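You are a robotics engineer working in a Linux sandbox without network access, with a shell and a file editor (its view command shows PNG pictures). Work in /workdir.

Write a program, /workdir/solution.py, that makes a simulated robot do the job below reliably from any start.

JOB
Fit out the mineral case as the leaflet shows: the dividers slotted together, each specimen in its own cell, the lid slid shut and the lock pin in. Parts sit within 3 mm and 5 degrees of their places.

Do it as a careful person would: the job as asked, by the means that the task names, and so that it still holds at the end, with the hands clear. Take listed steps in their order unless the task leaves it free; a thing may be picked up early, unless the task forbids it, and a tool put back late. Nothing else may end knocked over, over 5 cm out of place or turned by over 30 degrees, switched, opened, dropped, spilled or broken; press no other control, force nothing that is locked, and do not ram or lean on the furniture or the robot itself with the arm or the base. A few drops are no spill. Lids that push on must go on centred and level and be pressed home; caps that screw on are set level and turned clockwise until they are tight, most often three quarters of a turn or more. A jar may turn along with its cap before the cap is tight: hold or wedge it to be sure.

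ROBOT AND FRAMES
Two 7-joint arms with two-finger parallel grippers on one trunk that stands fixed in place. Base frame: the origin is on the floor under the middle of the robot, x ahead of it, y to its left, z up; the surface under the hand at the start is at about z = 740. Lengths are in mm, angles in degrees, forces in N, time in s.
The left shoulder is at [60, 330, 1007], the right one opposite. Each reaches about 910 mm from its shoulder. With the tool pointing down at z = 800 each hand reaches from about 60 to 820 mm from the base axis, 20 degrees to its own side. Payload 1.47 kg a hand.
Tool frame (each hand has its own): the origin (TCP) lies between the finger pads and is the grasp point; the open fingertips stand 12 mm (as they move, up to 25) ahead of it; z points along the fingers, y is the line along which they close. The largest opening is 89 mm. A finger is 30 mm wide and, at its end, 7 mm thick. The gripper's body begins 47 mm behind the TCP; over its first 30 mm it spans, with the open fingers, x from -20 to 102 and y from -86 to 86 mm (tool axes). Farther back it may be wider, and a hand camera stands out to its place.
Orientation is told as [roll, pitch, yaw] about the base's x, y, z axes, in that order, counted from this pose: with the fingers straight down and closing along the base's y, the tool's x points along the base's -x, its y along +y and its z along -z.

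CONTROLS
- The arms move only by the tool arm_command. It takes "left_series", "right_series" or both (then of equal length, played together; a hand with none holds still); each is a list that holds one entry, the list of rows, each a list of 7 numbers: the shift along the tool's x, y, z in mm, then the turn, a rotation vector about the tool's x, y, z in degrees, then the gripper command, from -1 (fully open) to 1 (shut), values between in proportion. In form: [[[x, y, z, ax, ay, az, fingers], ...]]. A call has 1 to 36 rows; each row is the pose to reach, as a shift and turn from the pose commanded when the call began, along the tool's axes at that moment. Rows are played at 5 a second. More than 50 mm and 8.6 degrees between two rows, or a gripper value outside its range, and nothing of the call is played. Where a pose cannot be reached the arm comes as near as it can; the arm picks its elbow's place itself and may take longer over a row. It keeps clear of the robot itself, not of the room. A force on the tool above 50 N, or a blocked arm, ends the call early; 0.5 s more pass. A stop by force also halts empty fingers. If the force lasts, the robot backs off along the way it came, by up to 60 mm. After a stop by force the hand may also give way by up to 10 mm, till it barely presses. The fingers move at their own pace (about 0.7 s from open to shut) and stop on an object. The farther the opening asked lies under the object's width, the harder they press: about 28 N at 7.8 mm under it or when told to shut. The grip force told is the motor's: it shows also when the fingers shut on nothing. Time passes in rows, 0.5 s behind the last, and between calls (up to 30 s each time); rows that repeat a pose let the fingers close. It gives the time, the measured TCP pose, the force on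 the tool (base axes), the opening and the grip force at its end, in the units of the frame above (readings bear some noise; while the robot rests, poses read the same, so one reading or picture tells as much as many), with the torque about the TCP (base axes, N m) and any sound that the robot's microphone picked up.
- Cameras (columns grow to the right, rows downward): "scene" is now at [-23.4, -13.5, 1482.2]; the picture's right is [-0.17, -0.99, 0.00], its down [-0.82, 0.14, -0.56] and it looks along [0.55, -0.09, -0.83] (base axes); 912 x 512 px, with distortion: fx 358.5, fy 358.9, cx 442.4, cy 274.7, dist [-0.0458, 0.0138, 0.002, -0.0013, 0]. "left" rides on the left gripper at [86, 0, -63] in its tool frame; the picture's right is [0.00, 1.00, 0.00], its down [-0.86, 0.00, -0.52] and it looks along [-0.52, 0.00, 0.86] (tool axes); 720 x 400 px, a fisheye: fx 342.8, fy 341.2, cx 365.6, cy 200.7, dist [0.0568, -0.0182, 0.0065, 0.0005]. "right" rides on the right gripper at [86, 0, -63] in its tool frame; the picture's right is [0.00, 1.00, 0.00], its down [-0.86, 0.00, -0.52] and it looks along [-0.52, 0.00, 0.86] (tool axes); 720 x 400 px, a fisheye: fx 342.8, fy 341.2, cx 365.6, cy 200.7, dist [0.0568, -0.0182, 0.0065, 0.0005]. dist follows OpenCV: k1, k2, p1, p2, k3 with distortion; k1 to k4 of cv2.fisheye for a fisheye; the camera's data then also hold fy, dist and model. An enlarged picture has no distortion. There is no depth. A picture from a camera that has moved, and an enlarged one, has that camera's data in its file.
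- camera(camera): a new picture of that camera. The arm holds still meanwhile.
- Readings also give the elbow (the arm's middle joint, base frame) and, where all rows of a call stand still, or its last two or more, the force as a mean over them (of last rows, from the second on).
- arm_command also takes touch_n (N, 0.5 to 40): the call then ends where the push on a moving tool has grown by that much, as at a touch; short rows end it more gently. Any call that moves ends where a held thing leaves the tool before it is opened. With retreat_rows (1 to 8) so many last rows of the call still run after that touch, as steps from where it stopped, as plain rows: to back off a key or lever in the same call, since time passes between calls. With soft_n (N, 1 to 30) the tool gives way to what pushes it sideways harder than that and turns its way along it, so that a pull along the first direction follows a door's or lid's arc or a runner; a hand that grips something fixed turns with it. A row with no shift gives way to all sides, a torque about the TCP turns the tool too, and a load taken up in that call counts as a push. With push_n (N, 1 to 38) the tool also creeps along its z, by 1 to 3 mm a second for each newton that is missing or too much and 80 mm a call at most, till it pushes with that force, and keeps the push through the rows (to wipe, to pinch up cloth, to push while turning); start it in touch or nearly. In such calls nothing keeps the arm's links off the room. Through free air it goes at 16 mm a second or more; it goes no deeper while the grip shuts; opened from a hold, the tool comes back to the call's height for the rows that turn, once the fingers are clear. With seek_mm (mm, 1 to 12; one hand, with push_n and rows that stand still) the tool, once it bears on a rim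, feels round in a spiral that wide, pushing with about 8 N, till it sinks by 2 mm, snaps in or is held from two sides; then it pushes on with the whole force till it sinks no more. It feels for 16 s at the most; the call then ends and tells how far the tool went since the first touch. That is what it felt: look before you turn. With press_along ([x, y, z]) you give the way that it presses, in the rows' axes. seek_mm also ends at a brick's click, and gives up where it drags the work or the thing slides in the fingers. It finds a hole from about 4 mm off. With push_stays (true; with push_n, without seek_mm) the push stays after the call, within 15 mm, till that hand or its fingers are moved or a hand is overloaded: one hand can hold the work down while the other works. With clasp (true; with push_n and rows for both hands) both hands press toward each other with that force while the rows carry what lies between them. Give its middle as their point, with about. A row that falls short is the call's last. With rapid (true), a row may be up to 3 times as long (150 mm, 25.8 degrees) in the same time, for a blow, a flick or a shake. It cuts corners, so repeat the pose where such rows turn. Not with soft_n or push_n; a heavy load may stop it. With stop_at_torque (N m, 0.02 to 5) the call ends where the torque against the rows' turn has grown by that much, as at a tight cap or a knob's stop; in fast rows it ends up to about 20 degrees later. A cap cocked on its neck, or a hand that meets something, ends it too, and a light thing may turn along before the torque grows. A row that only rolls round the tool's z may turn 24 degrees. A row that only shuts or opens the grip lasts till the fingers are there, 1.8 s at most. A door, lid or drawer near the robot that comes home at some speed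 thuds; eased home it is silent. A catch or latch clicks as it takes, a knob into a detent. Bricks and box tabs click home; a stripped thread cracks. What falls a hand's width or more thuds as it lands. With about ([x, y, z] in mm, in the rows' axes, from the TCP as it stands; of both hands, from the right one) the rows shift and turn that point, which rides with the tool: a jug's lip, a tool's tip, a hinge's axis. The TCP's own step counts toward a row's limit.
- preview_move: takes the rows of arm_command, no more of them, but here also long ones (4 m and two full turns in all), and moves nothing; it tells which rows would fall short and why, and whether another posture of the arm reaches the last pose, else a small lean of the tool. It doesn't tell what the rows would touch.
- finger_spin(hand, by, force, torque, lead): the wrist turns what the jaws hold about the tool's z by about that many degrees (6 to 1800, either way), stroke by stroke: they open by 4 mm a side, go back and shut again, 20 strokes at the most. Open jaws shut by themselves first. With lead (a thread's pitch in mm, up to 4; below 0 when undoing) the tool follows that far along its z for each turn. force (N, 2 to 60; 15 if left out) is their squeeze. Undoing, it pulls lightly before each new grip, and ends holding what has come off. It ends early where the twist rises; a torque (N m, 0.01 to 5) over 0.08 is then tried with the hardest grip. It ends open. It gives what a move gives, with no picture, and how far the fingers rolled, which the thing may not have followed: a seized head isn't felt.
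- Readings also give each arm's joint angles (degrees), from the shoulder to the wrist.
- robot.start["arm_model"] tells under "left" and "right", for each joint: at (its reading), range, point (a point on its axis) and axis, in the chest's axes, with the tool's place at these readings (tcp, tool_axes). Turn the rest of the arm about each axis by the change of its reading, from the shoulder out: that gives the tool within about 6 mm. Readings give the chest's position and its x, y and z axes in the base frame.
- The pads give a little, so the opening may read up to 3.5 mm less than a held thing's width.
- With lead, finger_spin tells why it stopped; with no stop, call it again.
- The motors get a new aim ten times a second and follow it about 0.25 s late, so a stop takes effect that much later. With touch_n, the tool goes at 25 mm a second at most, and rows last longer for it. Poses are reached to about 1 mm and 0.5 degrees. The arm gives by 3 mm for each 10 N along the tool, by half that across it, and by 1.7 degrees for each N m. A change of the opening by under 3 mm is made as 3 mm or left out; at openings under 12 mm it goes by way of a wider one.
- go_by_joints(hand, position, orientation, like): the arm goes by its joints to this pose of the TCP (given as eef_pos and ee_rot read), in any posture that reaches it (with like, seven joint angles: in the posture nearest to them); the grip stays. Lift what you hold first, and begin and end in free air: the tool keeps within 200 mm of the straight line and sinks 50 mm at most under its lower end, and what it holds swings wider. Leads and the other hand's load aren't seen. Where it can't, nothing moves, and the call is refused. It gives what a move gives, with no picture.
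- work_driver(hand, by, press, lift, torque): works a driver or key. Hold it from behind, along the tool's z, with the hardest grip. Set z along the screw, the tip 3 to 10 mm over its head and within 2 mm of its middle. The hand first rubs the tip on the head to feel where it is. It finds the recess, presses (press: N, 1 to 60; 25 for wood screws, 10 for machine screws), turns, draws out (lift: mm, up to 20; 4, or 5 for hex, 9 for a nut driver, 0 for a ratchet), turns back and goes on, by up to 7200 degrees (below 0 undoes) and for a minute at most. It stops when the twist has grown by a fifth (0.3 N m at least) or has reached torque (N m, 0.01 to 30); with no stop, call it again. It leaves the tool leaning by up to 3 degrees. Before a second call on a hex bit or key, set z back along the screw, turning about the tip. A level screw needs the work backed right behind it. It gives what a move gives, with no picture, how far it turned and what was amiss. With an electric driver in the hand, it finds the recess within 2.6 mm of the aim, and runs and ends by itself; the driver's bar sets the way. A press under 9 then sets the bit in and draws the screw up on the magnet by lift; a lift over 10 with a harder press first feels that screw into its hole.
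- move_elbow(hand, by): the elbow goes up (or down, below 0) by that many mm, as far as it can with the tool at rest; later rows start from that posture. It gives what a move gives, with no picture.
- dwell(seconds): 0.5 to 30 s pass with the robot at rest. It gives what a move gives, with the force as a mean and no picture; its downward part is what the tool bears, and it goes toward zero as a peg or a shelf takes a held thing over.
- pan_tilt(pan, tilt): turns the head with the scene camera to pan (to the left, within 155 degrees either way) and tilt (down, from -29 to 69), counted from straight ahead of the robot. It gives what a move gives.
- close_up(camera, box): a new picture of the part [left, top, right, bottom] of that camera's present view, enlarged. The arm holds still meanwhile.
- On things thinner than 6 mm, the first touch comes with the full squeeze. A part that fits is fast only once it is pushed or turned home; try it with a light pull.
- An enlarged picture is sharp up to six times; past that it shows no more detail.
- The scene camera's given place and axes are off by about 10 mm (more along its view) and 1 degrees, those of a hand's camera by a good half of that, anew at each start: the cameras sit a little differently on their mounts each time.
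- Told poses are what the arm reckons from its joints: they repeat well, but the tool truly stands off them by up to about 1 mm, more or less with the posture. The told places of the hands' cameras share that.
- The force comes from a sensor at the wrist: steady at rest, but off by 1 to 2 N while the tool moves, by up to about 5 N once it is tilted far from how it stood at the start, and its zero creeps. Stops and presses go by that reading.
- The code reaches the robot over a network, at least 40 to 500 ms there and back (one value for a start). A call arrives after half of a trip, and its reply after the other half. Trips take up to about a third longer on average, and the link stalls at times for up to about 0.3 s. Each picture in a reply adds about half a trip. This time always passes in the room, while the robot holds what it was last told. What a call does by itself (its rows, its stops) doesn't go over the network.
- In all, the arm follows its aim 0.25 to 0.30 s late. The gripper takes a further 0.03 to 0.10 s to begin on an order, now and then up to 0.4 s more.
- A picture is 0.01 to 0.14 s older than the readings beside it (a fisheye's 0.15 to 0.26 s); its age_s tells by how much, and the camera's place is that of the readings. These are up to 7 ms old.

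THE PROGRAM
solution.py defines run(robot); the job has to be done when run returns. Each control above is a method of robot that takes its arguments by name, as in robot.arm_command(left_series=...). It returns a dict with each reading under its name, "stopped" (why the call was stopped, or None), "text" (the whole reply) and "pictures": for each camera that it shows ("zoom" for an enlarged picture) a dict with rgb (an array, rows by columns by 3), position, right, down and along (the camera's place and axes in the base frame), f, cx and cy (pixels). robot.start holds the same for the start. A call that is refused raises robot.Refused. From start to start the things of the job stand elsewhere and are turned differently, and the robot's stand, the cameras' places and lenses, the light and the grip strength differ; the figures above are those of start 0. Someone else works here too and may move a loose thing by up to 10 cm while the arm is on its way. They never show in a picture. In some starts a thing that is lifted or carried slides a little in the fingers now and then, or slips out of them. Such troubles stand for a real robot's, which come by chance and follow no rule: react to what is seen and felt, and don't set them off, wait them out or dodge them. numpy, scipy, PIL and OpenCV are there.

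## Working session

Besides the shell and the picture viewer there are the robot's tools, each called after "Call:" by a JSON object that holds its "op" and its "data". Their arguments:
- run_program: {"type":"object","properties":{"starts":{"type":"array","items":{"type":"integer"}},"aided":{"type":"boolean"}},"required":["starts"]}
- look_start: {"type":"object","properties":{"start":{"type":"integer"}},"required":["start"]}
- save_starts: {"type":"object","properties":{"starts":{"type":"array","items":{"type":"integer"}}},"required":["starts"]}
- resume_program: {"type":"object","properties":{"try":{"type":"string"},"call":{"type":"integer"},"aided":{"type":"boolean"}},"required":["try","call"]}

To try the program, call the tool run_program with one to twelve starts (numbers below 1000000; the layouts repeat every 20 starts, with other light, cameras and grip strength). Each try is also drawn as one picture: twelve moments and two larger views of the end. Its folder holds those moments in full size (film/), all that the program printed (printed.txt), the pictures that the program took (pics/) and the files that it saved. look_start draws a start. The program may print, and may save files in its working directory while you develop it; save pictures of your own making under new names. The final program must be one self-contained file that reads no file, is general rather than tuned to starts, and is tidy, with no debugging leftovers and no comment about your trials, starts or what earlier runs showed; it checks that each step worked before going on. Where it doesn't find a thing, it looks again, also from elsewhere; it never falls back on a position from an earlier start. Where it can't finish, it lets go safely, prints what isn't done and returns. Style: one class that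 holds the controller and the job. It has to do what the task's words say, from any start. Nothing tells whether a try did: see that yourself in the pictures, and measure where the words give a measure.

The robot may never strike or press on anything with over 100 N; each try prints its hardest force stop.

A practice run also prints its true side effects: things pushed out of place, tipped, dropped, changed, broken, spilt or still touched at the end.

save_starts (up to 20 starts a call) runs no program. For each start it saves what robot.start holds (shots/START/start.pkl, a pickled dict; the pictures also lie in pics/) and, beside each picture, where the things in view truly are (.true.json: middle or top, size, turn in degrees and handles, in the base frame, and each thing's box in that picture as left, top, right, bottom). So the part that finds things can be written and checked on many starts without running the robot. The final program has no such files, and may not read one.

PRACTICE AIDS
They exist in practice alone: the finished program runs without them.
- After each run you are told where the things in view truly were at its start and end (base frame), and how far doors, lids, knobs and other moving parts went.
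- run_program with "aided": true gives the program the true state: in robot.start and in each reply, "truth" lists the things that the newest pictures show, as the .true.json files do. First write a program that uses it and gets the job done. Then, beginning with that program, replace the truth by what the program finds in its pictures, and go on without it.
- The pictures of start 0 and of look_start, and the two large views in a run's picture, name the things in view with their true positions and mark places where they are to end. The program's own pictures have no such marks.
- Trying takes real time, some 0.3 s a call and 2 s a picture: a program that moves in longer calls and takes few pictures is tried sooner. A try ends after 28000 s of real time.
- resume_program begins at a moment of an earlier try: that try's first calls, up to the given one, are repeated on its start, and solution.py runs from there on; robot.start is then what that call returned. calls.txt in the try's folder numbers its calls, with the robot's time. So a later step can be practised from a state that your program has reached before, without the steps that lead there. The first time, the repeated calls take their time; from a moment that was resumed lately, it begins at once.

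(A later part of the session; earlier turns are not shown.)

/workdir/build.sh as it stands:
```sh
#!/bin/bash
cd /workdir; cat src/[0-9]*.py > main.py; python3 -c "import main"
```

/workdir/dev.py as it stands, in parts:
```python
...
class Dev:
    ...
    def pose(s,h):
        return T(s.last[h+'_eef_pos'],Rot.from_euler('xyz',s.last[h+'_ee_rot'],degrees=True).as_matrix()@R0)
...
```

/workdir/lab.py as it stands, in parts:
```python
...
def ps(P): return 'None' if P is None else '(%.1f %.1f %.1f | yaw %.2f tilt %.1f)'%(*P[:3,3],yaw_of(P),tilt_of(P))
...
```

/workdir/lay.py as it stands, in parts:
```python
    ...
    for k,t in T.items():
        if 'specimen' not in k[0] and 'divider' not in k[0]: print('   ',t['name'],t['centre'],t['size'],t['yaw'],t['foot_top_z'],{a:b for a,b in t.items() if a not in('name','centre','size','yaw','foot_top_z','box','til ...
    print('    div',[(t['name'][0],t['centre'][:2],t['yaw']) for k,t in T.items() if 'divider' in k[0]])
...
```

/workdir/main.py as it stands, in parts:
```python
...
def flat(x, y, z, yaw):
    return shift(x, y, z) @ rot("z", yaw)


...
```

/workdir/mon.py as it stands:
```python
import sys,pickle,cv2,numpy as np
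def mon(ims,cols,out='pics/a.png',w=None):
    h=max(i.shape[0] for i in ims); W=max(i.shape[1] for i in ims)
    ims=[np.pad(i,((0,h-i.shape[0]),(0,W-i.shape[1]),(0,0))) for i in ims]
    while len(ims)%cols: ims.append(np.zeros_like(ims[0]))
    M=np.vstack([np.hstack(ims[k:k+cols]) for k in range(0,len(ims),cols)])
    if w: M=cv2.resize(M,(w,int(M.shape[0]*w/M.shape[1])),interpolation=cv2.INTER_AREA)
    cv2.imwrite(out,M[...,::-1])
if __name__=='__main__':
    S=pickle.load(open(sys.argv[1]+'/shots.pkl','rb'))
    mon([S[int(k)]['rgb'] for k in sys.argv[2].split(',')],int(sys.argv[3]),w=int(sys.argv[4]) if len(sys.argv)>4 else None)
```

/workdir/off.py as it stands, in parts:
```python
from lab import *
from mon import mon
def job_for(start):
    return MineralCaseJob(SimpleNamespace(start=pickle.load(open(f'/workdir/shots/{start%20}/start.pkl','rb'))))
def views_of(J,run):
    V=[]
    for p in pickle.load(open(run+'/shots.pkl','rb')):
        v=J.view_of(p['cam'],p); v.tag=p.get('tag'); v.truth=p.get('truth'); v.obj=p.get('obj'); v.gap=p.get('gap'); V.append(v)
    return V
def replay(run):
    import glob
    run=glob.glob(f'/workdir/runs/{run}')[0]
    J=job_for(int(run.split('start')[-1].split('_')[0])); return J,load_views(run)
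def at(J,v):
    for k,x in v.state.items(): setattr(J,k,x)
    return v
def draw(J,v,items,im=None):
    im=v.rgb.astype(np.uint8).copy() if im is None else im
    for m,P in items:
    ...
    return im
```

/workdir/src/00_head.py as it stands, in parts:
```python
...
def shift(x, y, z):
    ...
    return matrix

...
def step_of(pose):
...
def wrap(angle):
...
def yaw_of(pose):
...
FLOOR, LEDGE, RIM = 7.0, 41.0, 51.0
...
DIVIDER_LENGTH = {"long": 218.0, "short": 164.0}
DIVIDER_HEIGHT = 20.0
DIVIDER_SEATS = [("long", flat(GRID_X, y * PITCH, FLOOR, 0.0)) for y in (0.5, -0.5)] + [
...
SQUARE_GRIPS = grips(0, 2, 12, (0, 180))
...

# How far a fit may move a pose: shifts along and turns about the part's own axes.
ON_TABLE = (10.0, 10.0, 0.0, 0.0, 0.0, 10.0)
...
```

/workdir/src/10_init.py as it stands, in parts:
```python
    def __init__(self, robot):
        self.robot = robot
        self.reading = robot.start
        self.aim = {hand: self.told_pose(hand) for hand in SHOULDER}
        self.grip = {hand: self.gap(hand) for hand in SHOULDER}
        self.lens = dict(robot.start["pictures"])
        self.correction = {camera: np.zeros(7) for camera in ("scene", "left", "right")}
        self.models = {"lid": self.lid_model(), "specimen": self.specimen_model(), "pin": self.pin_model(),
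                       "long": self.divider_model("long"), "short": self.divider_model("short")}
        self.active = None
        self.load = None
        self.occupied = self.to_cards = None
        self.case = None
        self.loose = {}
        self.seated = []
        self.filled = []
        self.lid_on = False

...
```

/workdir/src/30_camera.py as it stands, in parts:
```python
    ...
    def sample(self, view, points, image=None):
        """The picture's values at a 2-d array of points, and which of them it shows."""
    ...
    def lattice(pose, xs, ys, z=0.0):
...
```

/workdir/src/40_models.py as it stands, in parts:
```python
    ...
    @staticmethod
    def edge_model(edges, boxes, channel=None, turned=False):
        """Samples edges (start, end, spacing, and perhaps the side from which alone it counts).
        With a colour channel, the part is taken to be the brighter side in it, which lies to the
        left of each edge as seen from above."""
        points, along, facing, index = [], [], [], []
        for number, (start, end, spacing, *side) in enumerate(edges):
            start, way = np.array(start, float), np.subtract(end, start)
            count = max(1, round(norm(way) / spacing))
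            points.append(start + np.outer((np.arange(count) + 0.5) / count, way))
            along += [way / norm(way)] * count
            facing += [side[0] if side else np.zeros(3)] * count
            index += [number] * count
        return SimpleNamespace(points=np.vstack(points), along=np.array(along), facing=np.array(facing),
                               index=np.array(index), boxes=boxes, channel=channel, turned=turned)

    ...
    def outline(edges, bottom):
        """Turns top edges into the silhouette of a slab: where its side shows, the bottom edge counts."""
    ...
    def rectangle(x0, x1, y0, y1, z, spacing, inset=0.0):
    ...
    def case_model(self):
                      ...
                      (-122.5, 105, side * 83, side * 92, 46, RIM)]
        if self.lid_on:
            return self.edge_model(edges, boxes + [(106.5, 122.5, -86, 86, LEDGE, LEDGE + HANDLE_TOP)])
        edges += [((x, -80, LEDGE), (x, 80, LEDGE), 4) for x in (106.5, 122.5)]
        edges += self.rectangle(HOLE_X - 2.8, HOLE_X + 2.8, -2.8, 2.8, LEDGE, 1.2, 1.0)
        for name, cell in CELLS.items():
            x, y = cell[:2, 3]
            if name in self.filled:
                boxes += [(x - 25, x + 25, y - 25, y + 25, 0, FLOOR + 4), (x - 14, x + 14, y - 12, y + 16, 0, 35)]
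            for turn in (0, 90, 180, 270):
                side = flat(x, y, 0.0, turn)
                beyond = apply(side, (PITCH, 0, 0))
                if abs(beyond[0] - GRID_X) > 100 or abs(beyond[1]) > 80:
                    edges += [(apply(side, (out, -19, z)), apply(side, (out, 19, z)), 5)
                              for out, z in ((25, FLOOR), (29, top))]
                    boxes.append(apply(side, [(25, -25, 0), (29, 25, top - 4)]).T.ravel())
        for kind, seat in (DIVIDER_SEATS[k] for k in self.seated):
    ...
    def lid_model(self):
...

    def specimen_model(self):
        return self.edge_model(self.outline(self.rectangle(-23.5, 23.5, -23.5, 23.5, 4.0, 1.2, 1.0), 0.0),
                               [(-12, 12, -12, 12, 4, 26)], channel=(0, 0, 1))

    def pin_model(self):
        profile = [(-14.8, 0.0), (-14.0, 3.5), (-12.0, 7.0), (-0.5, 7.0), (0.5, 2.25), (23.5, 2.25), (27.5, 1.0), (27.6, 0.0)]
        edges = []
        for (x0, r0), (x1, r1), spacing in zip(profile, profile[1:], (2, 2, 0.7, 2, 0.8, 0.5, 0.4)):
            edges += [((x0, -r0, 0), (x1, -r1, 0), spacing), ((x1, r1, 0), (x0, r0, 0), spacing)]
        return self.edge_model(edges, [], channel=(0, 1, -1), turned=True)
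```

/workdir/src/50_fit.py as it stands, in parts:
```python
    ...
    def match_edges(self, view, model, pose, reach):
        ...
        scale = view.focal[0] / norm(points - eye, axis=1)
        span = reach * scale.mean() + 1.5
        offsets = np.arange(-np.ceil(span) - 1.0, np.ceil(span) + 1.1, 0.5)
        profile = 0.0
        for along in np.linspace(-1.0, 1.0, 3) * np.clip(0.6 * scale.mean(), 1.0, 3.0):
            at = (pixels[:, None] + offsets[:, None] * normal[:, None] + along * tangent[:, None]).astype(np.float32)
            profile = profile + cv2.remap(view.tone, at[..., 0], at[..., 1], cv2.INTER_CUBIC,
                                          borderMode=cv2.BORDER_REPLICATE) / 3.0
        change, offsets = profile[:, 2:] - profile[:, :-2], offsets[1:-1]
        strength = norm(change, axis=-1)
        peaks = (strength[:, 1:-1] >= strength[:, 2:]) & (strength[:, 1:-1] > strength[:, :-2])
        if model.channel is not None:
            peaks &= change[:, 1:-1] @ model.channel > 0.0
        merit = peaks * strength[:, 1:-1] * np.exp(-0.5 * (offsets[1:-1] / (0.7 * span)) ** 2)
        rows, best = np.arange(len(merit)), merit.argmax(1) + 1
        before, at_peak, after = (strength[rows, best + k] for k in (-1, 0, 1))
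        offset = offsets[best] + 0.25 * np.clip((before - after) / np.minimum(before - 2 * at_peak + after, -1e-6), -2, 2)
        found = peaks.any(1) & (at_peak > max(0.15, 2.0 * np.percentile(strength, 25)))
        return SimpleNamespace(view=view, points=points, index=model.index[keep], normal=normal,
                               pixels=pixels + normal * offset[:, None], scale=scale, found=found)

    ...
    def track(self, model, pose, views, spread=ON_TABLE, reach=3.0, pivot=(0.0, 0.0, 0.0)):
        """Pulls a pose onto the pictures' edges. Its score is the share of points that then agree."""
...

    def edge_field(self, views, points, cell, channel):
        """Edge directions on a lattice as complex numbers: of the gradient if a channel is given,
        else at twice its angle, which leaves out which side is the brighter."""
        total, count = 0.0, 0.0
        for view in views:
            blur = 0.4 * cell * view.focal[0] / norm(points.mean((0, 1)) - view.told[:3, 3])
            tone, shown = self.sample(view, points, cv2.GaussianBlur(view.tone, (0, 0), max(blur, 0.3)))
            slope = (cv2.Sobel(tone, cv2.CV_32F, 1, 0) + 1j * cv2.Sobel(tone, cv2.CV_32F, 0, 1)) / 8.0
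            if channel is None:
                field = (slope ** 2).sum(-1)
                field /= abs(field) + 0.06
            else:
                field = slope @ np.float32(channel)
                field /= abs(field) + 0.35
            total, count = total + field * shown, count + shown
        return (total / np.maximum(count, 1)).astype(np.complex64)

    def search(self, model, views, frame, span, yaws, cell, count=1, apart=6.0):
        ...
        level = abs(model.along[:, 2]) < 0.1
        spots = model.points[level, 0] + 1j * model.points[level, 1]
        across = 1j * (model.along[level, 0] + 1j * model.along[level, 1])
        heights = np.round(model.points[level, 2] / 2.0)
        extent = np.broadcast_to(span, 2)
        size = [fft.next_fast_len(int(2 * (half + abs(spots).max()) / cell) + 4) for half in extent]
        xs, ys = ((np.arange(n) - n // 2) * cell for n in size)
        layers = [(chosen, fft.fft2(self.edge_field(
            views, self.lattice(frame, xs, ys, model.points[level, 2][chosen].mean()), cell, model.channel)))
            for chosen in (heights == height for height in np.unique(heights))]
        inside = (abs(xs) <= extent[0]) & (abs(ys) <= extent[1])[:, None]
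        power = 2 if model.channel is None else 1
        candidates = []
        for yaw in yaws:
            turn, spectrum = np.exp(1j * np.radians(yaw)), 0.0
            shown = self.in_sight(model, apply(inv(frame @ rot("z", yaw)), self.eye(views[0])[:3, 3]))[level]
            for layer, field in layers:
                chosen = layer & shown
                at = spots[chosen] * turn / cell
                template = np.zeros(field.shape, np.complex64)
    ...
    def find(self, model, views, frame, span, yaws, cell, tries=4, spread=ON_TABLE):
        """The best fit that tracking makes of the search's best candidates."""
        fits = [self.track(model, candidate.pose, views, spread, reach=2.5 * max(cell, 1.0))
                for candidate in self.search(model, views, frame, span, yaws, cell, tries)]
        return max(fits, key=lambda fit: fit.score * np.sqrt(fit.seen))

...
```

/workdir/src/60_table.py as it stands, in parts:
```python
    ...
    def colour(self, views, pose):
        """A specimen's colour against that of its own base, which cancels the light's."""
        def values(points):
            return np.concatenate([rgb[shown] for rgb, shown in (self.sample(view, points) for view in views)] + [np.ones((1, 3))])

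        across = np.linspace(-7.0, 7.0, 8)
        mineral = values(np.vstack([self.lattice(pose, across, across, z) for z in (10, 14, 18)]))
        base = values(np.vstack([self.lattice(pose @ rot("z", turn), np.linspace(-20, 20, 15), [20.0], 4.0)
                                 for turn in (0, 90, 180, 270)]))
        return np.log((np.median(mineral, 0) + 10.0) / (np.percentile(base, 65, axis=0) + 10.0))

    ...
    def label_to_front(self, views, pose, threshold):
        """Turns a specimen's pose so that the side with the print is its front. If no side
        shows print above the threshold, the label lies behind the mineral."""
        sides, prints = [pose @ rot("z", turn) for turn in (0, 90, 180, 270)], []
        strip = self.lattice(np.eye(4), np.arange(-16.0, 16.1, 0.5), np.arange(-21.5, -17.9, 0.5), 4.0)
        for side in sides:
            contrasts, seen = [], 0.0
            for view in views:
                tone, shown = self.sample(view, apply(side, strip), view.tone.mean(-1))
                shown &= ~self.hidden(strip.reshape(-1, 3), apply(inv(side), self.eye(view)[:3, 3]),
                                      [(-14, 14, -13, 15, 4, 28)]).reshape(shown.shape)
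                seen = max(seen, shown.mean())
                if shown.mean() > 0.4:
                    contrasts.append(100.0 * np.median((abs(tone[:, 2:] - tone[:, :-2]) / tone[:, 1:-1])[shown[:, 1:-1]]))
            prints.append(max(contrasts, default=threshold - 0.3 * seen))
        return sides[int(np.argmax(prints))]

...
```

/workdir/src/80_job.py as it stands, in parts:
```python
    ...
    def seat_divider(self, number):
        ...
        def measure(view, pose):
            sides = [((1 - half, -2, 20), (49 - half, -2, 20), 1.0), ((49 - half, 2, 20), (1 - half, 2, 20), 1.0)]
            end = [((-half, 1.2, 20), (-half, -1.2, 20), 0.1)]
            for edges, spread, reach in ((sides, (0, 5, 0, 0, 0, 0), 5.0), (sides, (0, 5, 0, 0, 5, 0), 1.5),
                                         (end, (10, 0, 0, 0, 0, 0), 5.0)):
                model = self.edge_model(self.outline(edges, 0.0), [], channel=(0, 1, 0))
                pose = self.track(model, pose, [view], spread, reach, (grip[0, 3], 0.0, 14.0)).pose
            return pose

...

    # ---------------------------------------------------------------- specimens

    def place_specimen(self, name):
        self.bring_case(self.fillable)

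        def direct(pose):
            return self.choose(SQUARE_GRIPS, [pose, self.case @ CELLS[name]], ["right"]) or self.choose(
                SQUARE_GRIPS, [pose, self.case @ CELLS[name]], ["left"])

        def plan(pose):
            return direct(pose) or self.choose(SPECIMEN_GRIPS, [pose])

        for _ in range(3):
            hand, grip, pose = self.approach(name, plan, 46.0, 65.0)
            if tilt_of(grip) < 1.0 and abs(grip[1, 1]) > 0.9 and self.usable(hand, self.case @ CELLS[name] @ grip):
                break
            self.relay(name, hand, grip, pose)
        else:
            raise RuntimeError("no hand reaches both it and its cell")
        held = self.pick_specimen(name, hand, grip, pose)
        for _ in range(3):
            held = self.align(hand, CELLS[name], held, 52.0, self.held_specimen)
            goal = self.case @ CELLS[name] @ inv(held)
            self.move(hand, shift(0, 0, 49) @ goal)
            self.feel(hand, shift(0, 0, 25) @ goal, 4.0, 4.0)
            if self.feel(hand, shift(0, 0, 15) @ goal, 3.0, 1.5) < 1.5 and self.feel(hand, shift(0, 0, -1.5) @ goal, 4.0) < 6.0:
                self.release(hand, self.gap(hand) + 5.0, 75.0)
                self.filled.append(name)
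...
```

View /workdir/pics/a.png

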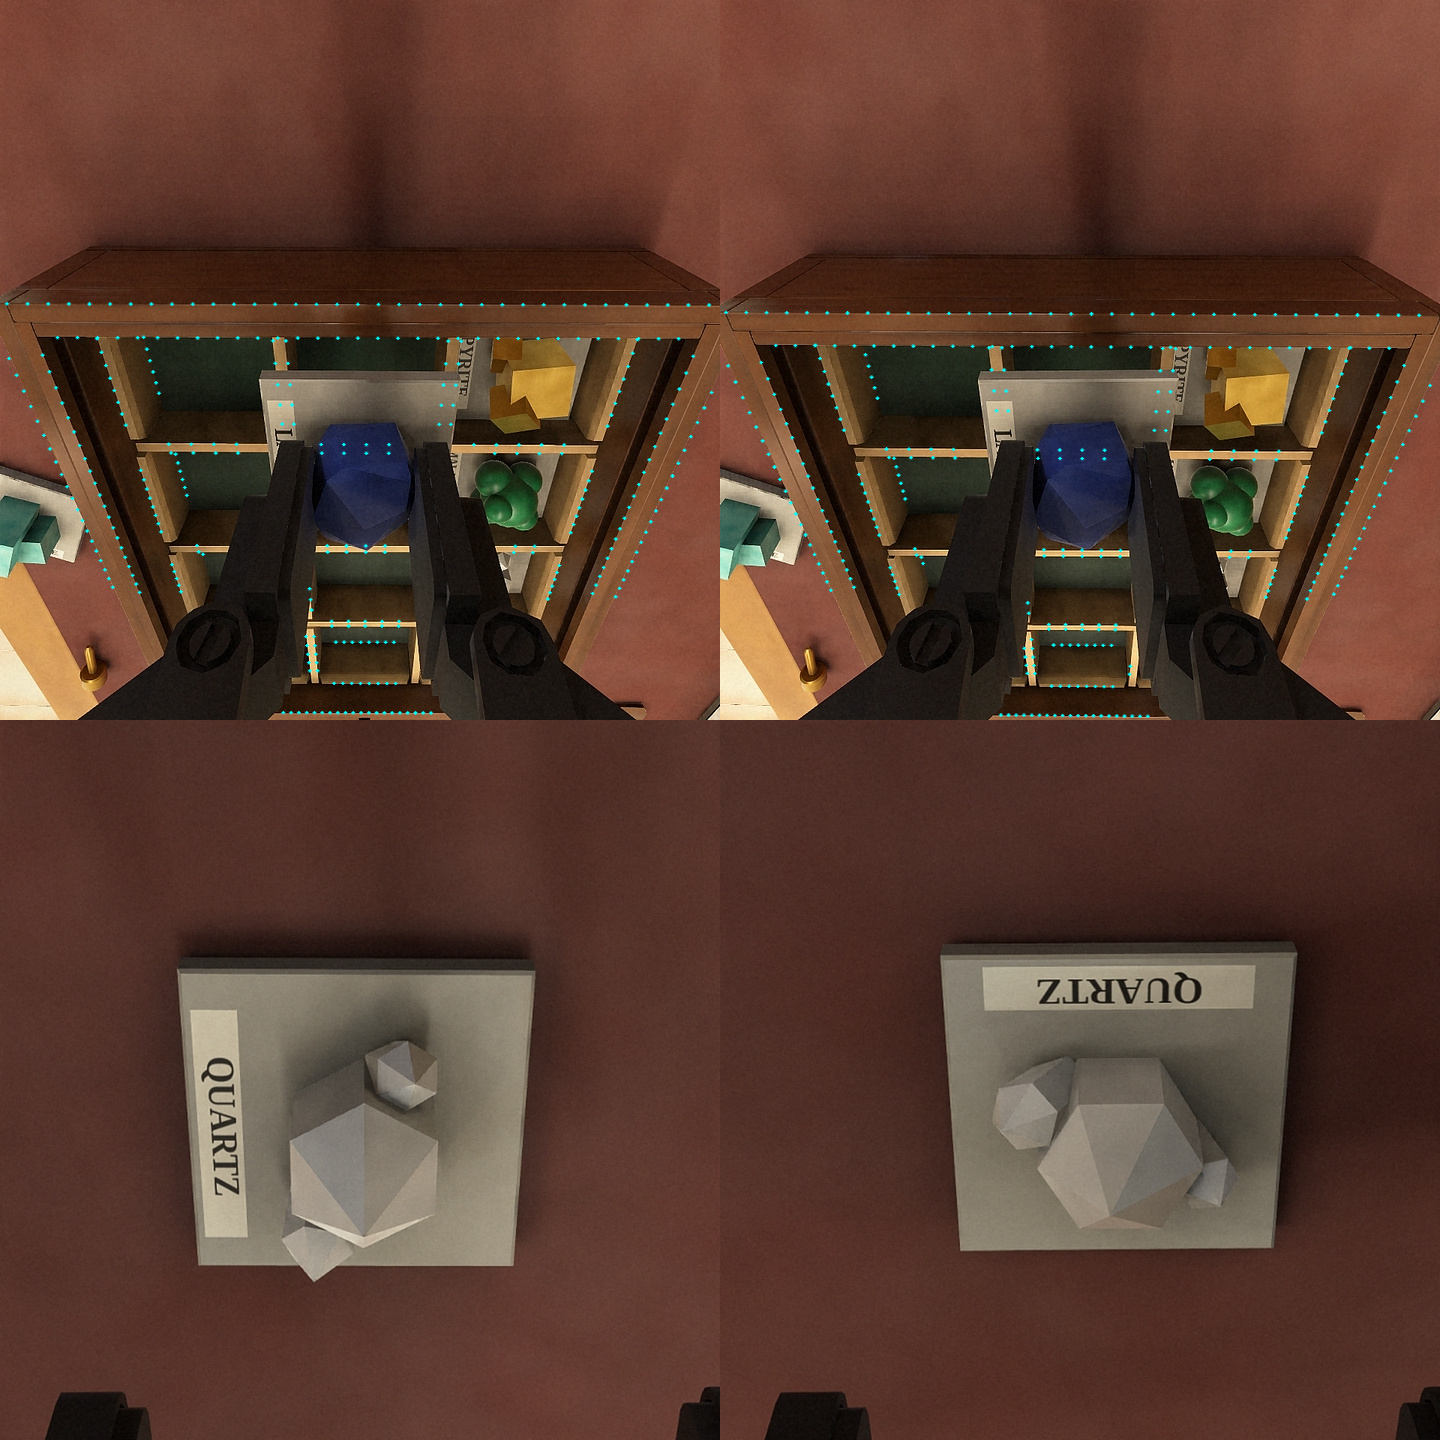

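```bash
cd /workdir && cat t9.py | head -40; python3 - <<'E'
def sub(f,a,b,n=1):
    s=open(f).read(); assert s.count(a)==n,(f,a,s.count(a)); open(f,'w').write(s.replace(a,b))
sub('src/50_fit.py','''        change, offsets = profile[:, 2:] - profile[:, :-2], offsets[1:-1]
        strength = norm(change, axis=-1)
        peaks = (strength[:, 1:-1] >= strength[:, 2:]) & (strength[:, 1:-1] > strength[:, :-2])
        if model.channel is not None:
            peaks &= change[:, 1:-1] @ model.channel > 0.0
''','''        if model.shade:
            profile = model.shade(profile)
        change, offsets = profile[:, 2:] - profile[:, :-2], offsets[1:-1]
        strength = change if model.shade else norm(change, axis=-1)
        peaks = (strength[:, 1:-1] >= strength[:, 2:]) & (strength[:, 1:-1] > strength[:, :-2])
''')
sub('src/50_fit.py','np.percentile(strength, 25)','np.percentile(abs(strength), 25)')
sub('src/50_fit.py','''    def edge_field(self, views, points, cell, channel):
        """Edge directions on a lattice as complex numbers: of the gradient if a channel is given,''','''    def edge_field(self, views, points, cell, shade):
        """Edge directions on a lattice as complex numbers: of the gradient if a shade is given,''')
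sub('src/50_fit.py','''            slope = (cv2.Sobel(tone, cv2.CV_32F, 1, 0) + 1j * cv2.Sobel(tone, cv2.CV_32F, 0, 1)) / 8.0
            if channel is None:
                field = (slope ** 2).sum(-1)
                field /= abs(field) + 0.06
            else:
                field = slope @ np.float32(channel)
                field /= abs(field) + 0.35
''','''            tone = shade(tone) if shade else tone
            field = (cv2.Sobel(tone, cv2.CV_32F, 1, 0) + 1j * cv2.Sobel(tone, cv2.CV_32F, 0, 1)) / 8.0
            if shade:
                field /= abs(field) + 0.35
            else:
                field = (field ** 2).sum(-1)
                field /= abs(field) + 0.06
''')
sub('src/50_fit.py','cell, model.channel)))','cell, model.shade)))')
sub('src/50_fit.py','power = 2 if model.channel is None else 1','power = 1 if model.shade else 2')
sub('src/40_models.py','channel=None','shade=None')
sub('src/40_models.py','With a colour channel, the part','With a shade, the part')
sub('src/40_models.py','channel=channel','shade=shade')
sub('src/40_models.py','channel=(0, 1, 0))','shade=SHADES["wood on red"])')
sub('src/40_models.py','channel=(0, 1, -1)','shade=SHADES["brass"]')
sub('src/40_models.py','''    def specimen_model(self):
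        return self.edge_model(self.outline(self.rectangle(-23.5, 23.5, -23.5, 23.5, 4.0, 1.2, 1.0), 0.0),
                               [(-12, 12, -12, 12, 4, 26)], channel=(0, 0, 1))''','''    def specimen_model(self, shade):
        return self.edge_model(self.outline(self.rectangle(-23.5, 23.5, -23.5, 23.5, BASE_TOP, 1.2, 1.0), 2.0),
                               [(-12, 12, -12, 12, BASE_TOP, 26)], shade=SHADES[shade])''')
sub('src/40_models.py','0, FLOOR + 4)','0, FLOOR + BASE_TOP)')
sub('src/10_init.py','''        self.models = {"lid": self.lid_model(), "specimen": self.specimen_model(), "pin": self.pin_model(),
''','''        self.models = {"lid": self.lid_model(), "pin": self.pin_model(),
                       "specimen": self.specimen_model("white"), "rough specimen": self.specimen_model("colourless"),
''')
sub('src/00_head.py','''# How far a fit''','''# Ways to turn a colour into one value in which a part is brighter than what lies round it.
SHADES = {"wood on red": lambda tone: tone[..., 1], "wood on green": lambda tone: tone[..., 0] - tone[..., 1],
          "brass": lambda tone: 2.0 * (tone[..., 1] - tone[..., 2]), "white": lambda tone: tone[..., 2],
          "colourless": lambda tone: 20.0 * tone.min(-1) / tone.max(-1)}

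# How far a fit''')
sub('src/00_head.py','DIVIDER_HEIGHT = 20.0','DIVIDER_HEIGHT, BASE_TOP = 20.0, 6.0')
sub('src/80_job.py','''            for edges, spread, reach in ((sides, (0, 5, 0, 0, 0, 0), 5.0), (sides, (0, 5, 0, 0, 5, 0), 1.5),
                                         (end, (10, 0, 0, 0, 0, 0), 5.0)):
                model = self.edge_model(self.outline(edges, 0.0), [], channel=(0, 1, 0))''','''            for edges, shade, spread, reach in ((sides, "wood on red", (0, 5, 0, 0, 0, 0), 5.0),
                                                (sides, "wood on red", (0, 5, 0, 0, 5, 0), 1.5),
                                                (end, "wood on green", (10, 0, 0, 0, 0, 0), 5.0)):
                model = self.edge_model(self.outline(edges, 0.0), [], shade=SHADES[shade])''')
sub('src/60_table.py','[20.0], 4.0)','[20.0], BASE_TOP)')
sub('src/60_table.py','np.arange(-21.5, -17.9, 0.5), 4.0)','np.arange(-21.5, -17.9, 0.5), BASE_TOP)')
sub('src/60_table.py','(-14, 14, -13, 15, 4, 28)','(-14, 14, -13, 15, BASE_TOP, 28)')
E
./build.sh; cat > t11.py <<'E'
from off import *
for run in ('019_start8','019_start3'):
  J,V=replay(run)
  for n,v in V.items():
    if v.step[0]=='place_specimen' and v.by in('align','pick_specimen'):
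        at(J,v); name=v.step[1][0]
        g=min(SQUARE_GRIPS,key=lambda g:abs(wrap(yaw_of(v.tool@inv(g))-yaw_of(J.case if v.by=='align' else J.loose[name][0]))))
        P=v.tool@inv(g)@shift(0,0,-2)
        r=J.find(J.models['rough specimen'],[v],P,7.0,np.arange(-15,16,3),1.0,3,(5,5,3,0,0,10))
        f=J.track(J.models['specimen'],r.pose,[v],(2,2,3,0,0,3),0.7)
        t=[a for a in v.truth if name in a['name']]
        print(n,name[:4],v.by[:4],step_of(inv(P)@r.pose)[[0,1,2,5]].round(1),'%.2f'%r.score,step_of(inv(P)@f.pose)[[0,1,2,5]].round(1),'%.2f'%f.score, t and (f.pose[:3,3]-[*t[0]['centre'][:2],t[0]['foot_top_z'][0]]).round(1), t and t[0]['tilt'])
E
python3 t11.py
```

```text
from t5 import *
R=pickle.load(open('survey.pkl','rb'))
def surveyed(s):
    J,V,T=survey(s); J.correction['scene']=R[s]['corr']; J.case=R[s]['case']
    J.table_views=lambda: V[1:7]; J.look=lambda *a: V[0]
    J.survey(); return J,V,T
if __name__=='__main__':
  ims=[];S={}
  for s in map(int,sys.argv[1].split(',')) if len(sys.argv)>1 else range(20):
    t=time.time(); J,V,T=surveyed(s); t=time.time()-t; bad=[]
    for a in T:
        n=a['name'].split()[0]
        if 'specimen' in a['name']:
            if not J.loose.get(n): bad.append(n+' missing')
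            elif norm(J.loose[n][0][:2,3]-a['centre'][:2])>20: bad.append(n+' WRONG')
            elif abs(wrap(yaw_of(J.loose[n][0])-a['yaw']))>15: bad.append(n+' yaw')
    dv={k:[min(((round(norm(p[:2,3]-a['centre'][:2])),a['name'][0]) for a in T if 'divider' in a['name'])) for p in J.loose[k]] for k in('long','short')}
    print(s,'%.0fs'%t,len([n for n in J.loose if n in CELLS]),bad,' '.join('%s%d'%(b,a) for a,b in dv['long']),'|',' '.join('%s%d'%(b,a) for a,b in dv['short']),len(J.loose['lid']),len(J.loose['pin']),J.fillable(J.case,0),J.closable(J.case,0) if J.loose['lid'] else None)
    S[s]={k:getattr(J,k) for k in('case','loose','occupied','to_cards')}
    im=J.sample(V[0],J.lattice(np.eye(4),MAP_X,MAP_Y,TABLE))[0]; im[J.occupied]=im[J.occupied]*0.5+(0,0,110); im[J.to_cards==0]+=(0,80,0)
    for k,p in enumerate(J.loose['pin']): cv2.circle(im,(int((p[0,3]-120)/5),int((p[1,3]+900)/5)),7-2*k,(255,255,0) if k==0 else (0,255,255),1)
    for p in J.loose['lid'][:1]: q=apply(p,(114,0,0)); cv2.circle(im,(int((q[0]-120)/5),int((q[1]+900)/5)),3,(0,255,0),-1)
    ims.append(cv2.resize(im.clip(0,255).astype(np.uint8).transpose(1,0,2)[::-1,::-1],None,fx=1.25,fy=1.25))
  mon(ims,4); pickle.dump(S,open('state.pkl','wb'))
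153 pyri pick [ 0.4  2.7 -0.2 -0.5] 1.00 [ 0.6  2.6 -0.4 -0.5] 1.00 [0.4 0.  0.3] 0
156 pyri alig [-11.6   3.7   3.7  -0.6] 0.89 [-12.    3.7   3.3  -0.7] 0.74 [ 1.  13.5  4.2] 0
163 pyri alig [ 0.   2.5 -0.  -0.8] 0.97 [ 0.4  2.6 -0.2 -0.5] 0.95 [0.7 0.9 0.8] 0
169 pyri alig [ 0.2  2.5  0.  -0.5] 0.95 [ 0.4  2.6 -0.3 -0.6] 0.95 [1.3 0.6 0.8] 0
197 pyri pick [ 0.4  2.7  0.  -0.1] 1.00 [ 0.6  2.6 -0.1 -0.1] 1.00 [0.1 0.3 0.1] 0
200 pyri alig [-10.    3.8   4.1  -0.2] 0.91 [-9.9  3.8  3.8 -0.4] 0.50 [ 2.  10.6  4.1] 0
206 pyri alig [ 0.3  2.5  0.2 -0.3] 0.90 [ 0.4  2.6 -0.  -0.2] 0.93 [1.1 0.2 0.7] 0
212 pyri alig [ 0.1  2.6  0.2 -0. ] 0.97 [ 0.4  2.5 -0.  -0.3] 0.95 [0.7 0.4 0.4] 1
238 pyri pick [-0.1  2.6 -0.1  0. ] 1.00 [ 0.1  2.6 -0.2 -0. ] 1.00 [-0.   0.7  0.2] 0
241 pyri alig [-10.3   2.8   0.9  -0.2] 0.91 [-10.6   2.8   0.6  -0. ] 0.83 [ 1.  11.7  1.3] 0
258 mala pick [-2.   0.8  0.1  0.3] 1.00 [-1.9  0.8  0.   0.3] 0.98 [0.9 0.  0.2] 0
261 mala alig [-2.3  0.7  0.3  0.4] 0.95 [-2.   0.7  0.1  0.3] 0.95 [0.8 0.6 0.4] 0
294 quar pick [-1.6  2.5  0.1  3. ] 1.00 [-1.5  2.5  0.   3. ] 1.00 [0.5 0.2 0.3] 0
297 quar alig [-1.7  2.4  0.2  3.1] 0.95 [-1.5  2.4  0.   3.1] 0.97 [ 0.8  0.4 -0.1] 0
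314 garn pick [-1.7  2.1  0.1  0.4] 1.00 [-1.6  2.1  0.   0.4] 1.00 [0.3 0.4 0.4] 0
317 garn alig [-2.9  2.  -3.3  1. ] 0.96 [-2.6  2.  -3.6  1. ] 0.99 [0.5 0.8 0.5] 2
324 garn alig [-5.7  3.   1.4  1. ] 0.98 [-5.5  3.1  1.2  1.2] 0.97 [0.9 2.8 5. ] 1
341 lapi pick [-2.   2.1  0.3  0.2] 1.00 [-1.9  2.1  0.2  0.3] 0.93 [0.2 0.4 0.1] 0
344 lapi alig [-2.2  2.   0.4  0.2] 0.94 [-2.   2.   0.2  0.3] 0.95 [0.3 0.4 0.8] 0
350 lapi alig [-9.3  2.1  1.8  0.6] 0.85 [-9.   2.   1.5  0. ] 0.60 [-0.3  8.   1.9] 2
356 lapi alig [-1.8  1.7 -0.4  2.5] 0.98 [-1.4  1.8 -1.   2.4] 0.97 [ 0.2 -0.2  1.2] 3
384 lapi pick [-0.5  2.1  0.  -0.1] 1.00 [-0.4  2.2 -0.1  0.1] 0.95 [0.7 0.3 0.2] 0
387 lapi alig [-0.7  2.1  0.1  0.2] 0.93 [-0.4  2.1 -0.2  0.2] 0.93 [-0.1 -0.   0.4] 0
408 calc pick [ 0.3  1.5  0.5 -0.5] 1.00 [ 0.5  1.5  0.3 -0.6] 1.00 [1.  0.1 1. ] 0
431 calc pick [-0.3  1.5  0.5 -0.7] 1.00 [-0.2  1.5  0.3 -0.8] 1.00 [0.5 0.3 0.3] 0
434 calc alig [-0.8  1.4  0.8 -0.6] 0.88 [-0.5  1.4  0.6 -0.7] 0.88 [0.9 1.5 0.8] 1
455 obsi pick [ 0.6  2.1  0.6 -1. ] 1.00 [ 0.7  2.1  0.5 -1. ] 1.00 [0.1 0.8 0. ] 0
458 obsi alig [ 3.   1.9  0.8 -1. ] 0.87 [ 3.2  2.   0.6 -1. ] 0.96 [ 0.2 -2.6  0.5] 0
475 sulp pick [-0.7  1.6 -0.5 -1.4] 1.00 [-0.6  1.6 -0.6 -1.4] 1.00 [0.1 1.  1. ] 2
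478 sulp alig [-0.9  1.5 -0.4 -1.6] 0.93 [-0.6  1.5 -0.7 -1.5] 0.95 [-0.2  0.5  0.8] 2
495 amet pick [-0.8  1.6  0.1  0.7] 1.00 [-0.7  1.6 -0.   0.6] 1.00 [-0.3  0.8 -0.1] 0
498 amet alig [-1.2  1.3  0.5  0.7] 0.98 [-0.7  1.5 -0.1  0.6] 0.97 [ 0.5  0.5 -0.3] 0
515 gale pick [-2.1  2.1 -0.3  4.4] 1.00 [-2.   2.1 -0.4  4.4] 0.95 [0.4 0.4 0.3] 0
538 gale pick [-0.9  2.1  0.4  4.3] 1.00 [-0.8  2.1  0.3  4.3] 0.97 [ 0.9  0.  -0.5] 0
541 gale alig [-0.7  1.8 -0.2  4.3] 1.00 [-0.3  1.8 -0.6  4.3] 0.88 [-0.1 -0.2 -0.8] 0
558 rhod pick [-1.5  2.   0.4 -0.3] 1.00 [-1.8  2.2  0.9 -0.3] 0.82 [] []
561 rhod alig [ 0.1  1.5  0.9 -2.9] 0.88 [ 0.3  1.5  0.6 -2.9] 1.00 [] []
578 amaz pick [-0.9  2.1 -0.  -4.1] 1.00 [-0.8  2.1 -0.1 -4.1] 1.00 [] []
581 amaz alig [-1.   2.1 -0.1 -4. ] 0.95 [-0.8  2.  -0.2 -4.1] 0.97 [] []
141 pyri pick [-1.4  2.7  0.2  0.1] 1.00 [-1.3  2.7  0.   0.2] 0.95 [-0.1 -0.5  0.3] 0
144 pyri alig [ 0.6  2.7  1.1 -0.1] 1.00 [1.  2.7 0.6 0.1] 1.00 [ 0.7 -1.7  1. ] 0
165 mala pick [-0.8  1.6  1.1  0.7] 1.00 [-0.7  1.6  1.   0.7] 1.00 [-0.3  0.   0.2] 0
168 mala alig [-1.1  1.4  1.3  0.6] 1.00 [-0.8  1.4  1.   0.6] 1.00 [0.4 0.1 0.3] 0
```

```bash
cd /workdir && cat > t12.py <<'E'
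from off import *
prof=[];prof2=[];ims=[]
for run in ('019_start8','019_start3'):
  J,V=replay(run)
  for n,v in V.items():
    if v.step[0]=='place_specimen' and v.by=='inspect' and n<600:
        at(J,v); name=v.step[1][0]
        t=[a for a in v.truth if name in a['name']]
        if not t or t[0]['centre'][2]>760: continue
        P=flat(*t[0]['centre'][:2],740,t[0]['yaw'])
        f=J.track(J.models['specimen'],P,[v],FLAT_ON_TABLE,1.0)
        if f.score<0.9: continue
        im=J.sample(v,J.lattice(f.pose,np.arange(-28,28,.1),np.arange(28,-28,-.1),6.))[0]; prof.append(im); print(name,ps(f.pose),end='; ')
M=np.median(prof,0); cv2.imwrite('pics/a.png',M[...,::-1])
g=M[...,1]; a=g[:,120:160].mean(1); d=np.diff(a); ys=28-0.05-0.1*np.arange(len(d)); print(); print([(round(ys[k],2),round(float(d[k]),1)) for k in range(400,559) if abs(d[k])>3])
a=g[445:490].mean(0); d=np.diff(a); xs=-28+0.05+0.1*np.arange(len(d)); print([(round(xs[k],2),round(float(d[k]),1)) for k in list(range(120))+list(range(440,559)) if abs(d[k])>3])
E
python3 t12.py | sed 's/np.float64//g' | cut -c1-1200
```

```text
pyrite (427.2 339.1 740.1 | yaw 50.61 tilt 0.0); pyrite (423.2 341.1 740.3 | yaw 49.93 tilt 0.0); pyrite (447.9 338.7 740.0 | yaw 66.05 tilt 0.0); malachite (671.1 235.0 740.3 | yaw -95.74 tilt 0.0); quartz (656.0 312.3 740.0 | yaw 118.26 tilt 0.0); quartz (477.8 28.8 739.9 | yaw 121.19 tilt 0.0); garnet (696.5 -135.0 740.1 | yaw -154.37 tilt 0.0); lapis (390.0 -32.4 740.2 | yaw 175.07 tilt 0.0); calcite (676.1 22.8 740.5 | yaw -65.78 tilt 0.0); calcite (678.3 23.4 740.5 | yaw -66.07 tilt 0.0); obsidian (560.6 83.1 740.1 | yaw -102.78 tilt 0.0); sulphur (393.1 231.1 740.1 | yaw -100.14 tilt 0.0); amethyst (469.3 130.8 739.9 | yaw -29.89 tilt 0.0); galena (491.5 211.8 740.1 | yaw -132.58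 tilt 0.0); pyrite (467.0 300.7 740.8 | yaw -165.42 tilt 0.0); malachite (262.6 126.8 739.8 | yaw 15.98 tilt 0.0); quartz (550.0 29.8 740.0 | yaw -97.65 tilt 0.0); quartz (550.0 29.7 740.0 | yaw -97.68 tilt 0.0); quartz (550.0 29.7 740.0 | yaw -97.68 tilt 0.0); quartz (550.2 29.6 740.2 | yaw -97.64 tilt 0.0); quartz (594.4 54.6 740.3 | yaw -99.51 tilt 0.0); quartz (594.3 55.0 739.9 | yaw -99.50 tilt 0.0); quartz (593.7 55.0 739.8 | yaw -99.50 tilt 0.0); quartz (594.1 54.8 740.2 | yaw -99.50 tilt 0.0)
[((-15.45), 4.0), ((-15.55), 7.1), ((-15.85), 14.2), ((-15.95), 14.0), ((-16.05), 11.1), ((-22.05), -9.6), ((-22.15), -20.3), ((-22.25), -13.5), ((-22.95), -5.3), ((-23.05), -8.7), ((-23.35), -10.0), ((-23.45), -28.2), ((-23.55), -27.1), ((-23.65), -8.6), ((-24.95), -4.5)]
[((-25.05), 7.0), ((-24.95), 4.9), ((-23.65), 6.3), ((-23.55), 23.1), ((-23.45), 23.0), ((-23.35), 8.5), ((-23.05), 7.2), ((-22.95), 5.9), ((-22.85), 4.9), ((-22.75), 11.7), ((-22.65), 3.9), ((-18.55), 3.7), ((-18.05), 8.3), ((-17.75), 7.1), ((-17.65), 12.1), ((-17.55), 6.8), ((17.95), -5.3), ((18.05), -5.1), ((18.35), -13.3), ((18.45), -12.5), ((18.55), -6.3), ((23.35), -13.1), ((23.45), -32.5), ((23.55), -28.2), ((23.65), -16.0)][ WARN:0@19.872] global loadsave.cpp:1063 imwrite_ Unsupported depth image for selected encoder is fallbacked to CV_8U.
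```

```bash
cd /workdir && sed -i 's/key=lambda fit: fit.score \* np.sqrt(fit.seen))/key=lambda fit: fit.score - 5.0 \/ (fit.seen + 1))/' src/50_fit.py && ./build.sh && cat > t11.py <<'E'
from off import *
def model(J,k,label=True,top=True):
    rim=J.rectangle(-23.5,23.5,-23.5,23.5,BASE_TOP,1.2,1.0); e=J.outline(rim,2.0)
    if top: e+=[(a,b,3.0,np.cross(np.subtract(b,a),(0,0,1))) for a,b,_ in J.rectangle(-23.2,23.2,-23.2,23.2,BASE_TOP,3,1.0)]
    if label: e+=[(a,b,0.3 if i%2 else 2.) for i,(a,b,_) in enumerate(J.rectangle(-18,18,-22.15,-15.9,BASE_TOP,1,0.7))]
    return J.edge_model(e,[(-12,12,-12,12,BASE_TOP,26)],shade=lambda t:(1+k)*t.min(-1)-k*t.max(-1))
rows=[]
for run in ('019_start8','019_start3'):
  J,V=replay(run); Ms=[model(J,1.5,False,False),model(J,1.5,True,False),model(J,1.5),model(J,.7)]
  for n,v in V.items():
    if v.step[0]=='place_specimen' and v.by in('align',):
        at(J,v); name=v.step[1][0]
        g=min(SQUARE_GRIPS,key=lambda g:abs(wrap(yaw_of(v.tool@inv(g))-yaw_of(J.case if v.by=='align' else J.loose[name][0]))))
        P=v.tool@inv(g)@shift(0,2,-2); s=''
        for m in Ms:
            f=J.find(m,[v],P,6.0,np.arange(-9,10,3),0.7,4,(5,5,3,0,0,10))
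            s+=' | %s %.2f'%(step_of(inv(P)@f.pose)[[0,1,2]].round(1),f.score)
        t=[a for a in v.truth if name in a['name']]
        print(n,name[:4],s, t and (f.pose[:3,3]-[*t[0]['centre'][:2],t[0]['foot_top_z'][0]]).round(1))
E
time python3 t11.py
```

```text
156 pyri  | [-2.   1.6  3.3] 1.00 | [ 0.5  0.9 -0.1] 0.97 | [ 0.5  0.9 -0.1] 0.91 | [-1.9  1.8  3.5] 1.00 [1.6 3.5 4.3]
163 pyri  | [ 0.4  0.6 -0.3] 0.97 | [ 0.5  0.8 -0.1] 0.97 | [ 0.5  0.9 -0.1] 0.89 | [ 0.5  0.9 -0.1] 0.89 [1.  0.9 1. ]
169 pyri  | [ 0.5  0.5 -0.3] 0.97 | [ 0.5  0.8 -0.1] 0.97 | [ 0.6  0.8 -0.1] 0.91 | [ 0.6  0.8 -0.1] 0.92 [1.5 0.5 0.9]
200 pyri  | [ 0.5  0.6 -0.1] 0.97 | [0.5 0.8 0.1] 0.97 | [0.5 0.9 0.1] 0.87 | [-2.1  1.8  4. ] 0.90 [2.5 2.9 4.3]
206 pyri  | [ 0.5  0.6 -0. ] 0.95 | [0.5 0.8 0.2] 1.00 | [0.5 0.8 0.2] 0.95 | [0.5 0.8 0.2] 0.96 [1.3 0.1 0.9]
212 pyri  | [ 0.4  0.5 -0.1] 0.97 | [0.4 0.8 0.2] 0.99 | [0.5 0.8 0.2] 0.91 | [0.5 0.8 0.2] 0.94 [1.  0.3 0.6]
241 pyri  | [-0.5  0.7  0.6] 0.97 | [-0.5  0.9  0.7] 1.00 | [-0.6  0.9  0.7] 0.98 | [-0.6  0.9  0.7] 0.97 [1.5 1.7 1.4]
261 mala  | [-2.  -1.3  0. ] 0.97 | [-1.9 -1.   0.2] 0.95 | [-2.1 -1.2  0.1] 0.86 | [-2.1 -1.2  0.1] 0.88 [0.9 0.6 0.5]
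297 quar  | [-1.6  0.4 -0. ] 1.00 | [-1.5  0.6  0.1] 1.00 | [-1.5  0.6  0.1] 0.94 | [-1.5  0.6  0.1] 0.94 [0.9 0.3 0. ]
317 garn  | [-2.6  0.  -3.6] 1.00 | [-2.7  0.1 -3.4] 0.97 | [-2.6  0.1 -3.4] 0.96 | [-4.7  0.9  0.1] 0.98 [1.3 2.8 4.2]
324 garn  | [-3.  -0.1 -3.2] 0.99 | [-3.   0.1 -3. ] 0.98 | [-3.   0.1 -3. ] 0.95 | [-3.   0.1 -3. ] 0.95 [-0.   0.2  0.8]
344 lapi  | [-2.   0.   0.2] 0.98 | [-1.9  0.2  0.3] 0.99 | [-2.   0.1  0.2] 0.82 | [-2.   0.1  0.3] 0.92 [0.3 0.5 0.9]
350 lapi  | [-1.7 -0.1 -0.5] 0.97 | [-3.1  0.5  2. ] 0.93 | [-3.3  0.6  2.1] 0.90 | [-3.2  0.6  2.1] 0.89 [0.4 2.3 2.5]
356 lapi  | [-1.4 -0.2 -1. ] 1.00 | [-1.4 -0.1 -0.8] 0.98 | [-1.5 -0.  -0.8] 0.94 | [-1.5 -0.  -0.7] 0.91 [ 0.4 -0.1  1.4]
387 lapi  | [-0.4  0.1 -0.2] 0.98 | [-0.4  0.3 -0. ] 0.98 | [-0.5  0.2 -0.1] 0.98 | [-0.5  0.3 -0.1] 0.97 [0.  0.  0.5]
434 calc  | [-0.5 -0.6  0.6] 0.90 | [-0.4 -0.4  0.6] 0.94 | [-0.5 -0.5  0.7] 0.91 | [-0.5 -0.5  0.7] 0.91 [1.  1.5 0.9]
458 obsi  | [0.6 0.  0.5] 0.89 | [0.7 0.3 0.6] 0.92 | [0.6 0.4 0.6] 0.94 | [0.6 0.4 0.6] 0.93 [ 0.4 -0.   0.5]
478 sulp  | [-0.6 -0.5 -0.7] 0.98 | [-0.6 -0.3 -0.5] 1.00 | [-0.7 -0.2 -0.4] 0.95 | [-0.6 -0.2 -0.4] 0.94 [0.1 0.5 1.1]
498 amet  | [-0.7 -0.6 -0.2] 1.00 | [-0.6 -0.4 -0.1] 0.98 | [-0.8 -0.5 -0.1] 0.98 | [-0.8 -0.5 -0.1] 0.98 [ 0.6  0.6 -0.3]
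541 gale  | [-1.9  0.5  1.9] 0.95 | [-1.9  0.6  2. ] 0.93 | [-1.9  0.6  2. ] 0.92 | [-1.9  0.6  2. ] 0.94 [0.8 1.4 1.8]
561 rhod  | [-2.2 -0.4  0.6] 0.97 | [-2.2 -0.3  0.7] 0.98 | [-2.3 -0.3  0.7] 0.83 | [-2.3 -0.3  0.7] 0.83 []
581 amaz  | [-0.8  0.  -0.3] 0.98 | [-0.8  0.2 -0.1] 0.98 | [-0.9  0.1 -0.1] 0.97 | [-0.9  0.1 -0.1] 0.98 []
144 pyri  | [-1.7  0.7  0.6] 0.98 | [-1.6  0.9  0.7] 1.00 | [-1.7  0.8  0.6] 1.00 | [-1.7  0.8  0.6] 0.98 [0.5 1.  1. ]
168 mala  | [-0.8 -0.6  1. ] 1.00 | [-0.8 -0.5  1.1] 1.00 | [-0.8 -0.6  1. ] 0.83 | [-0.8 -0.6  1. ] 0.83 [0.5 0.1 0.4]
real	0m9.404s
user	0m9.132s
sys	0m0.263s
```

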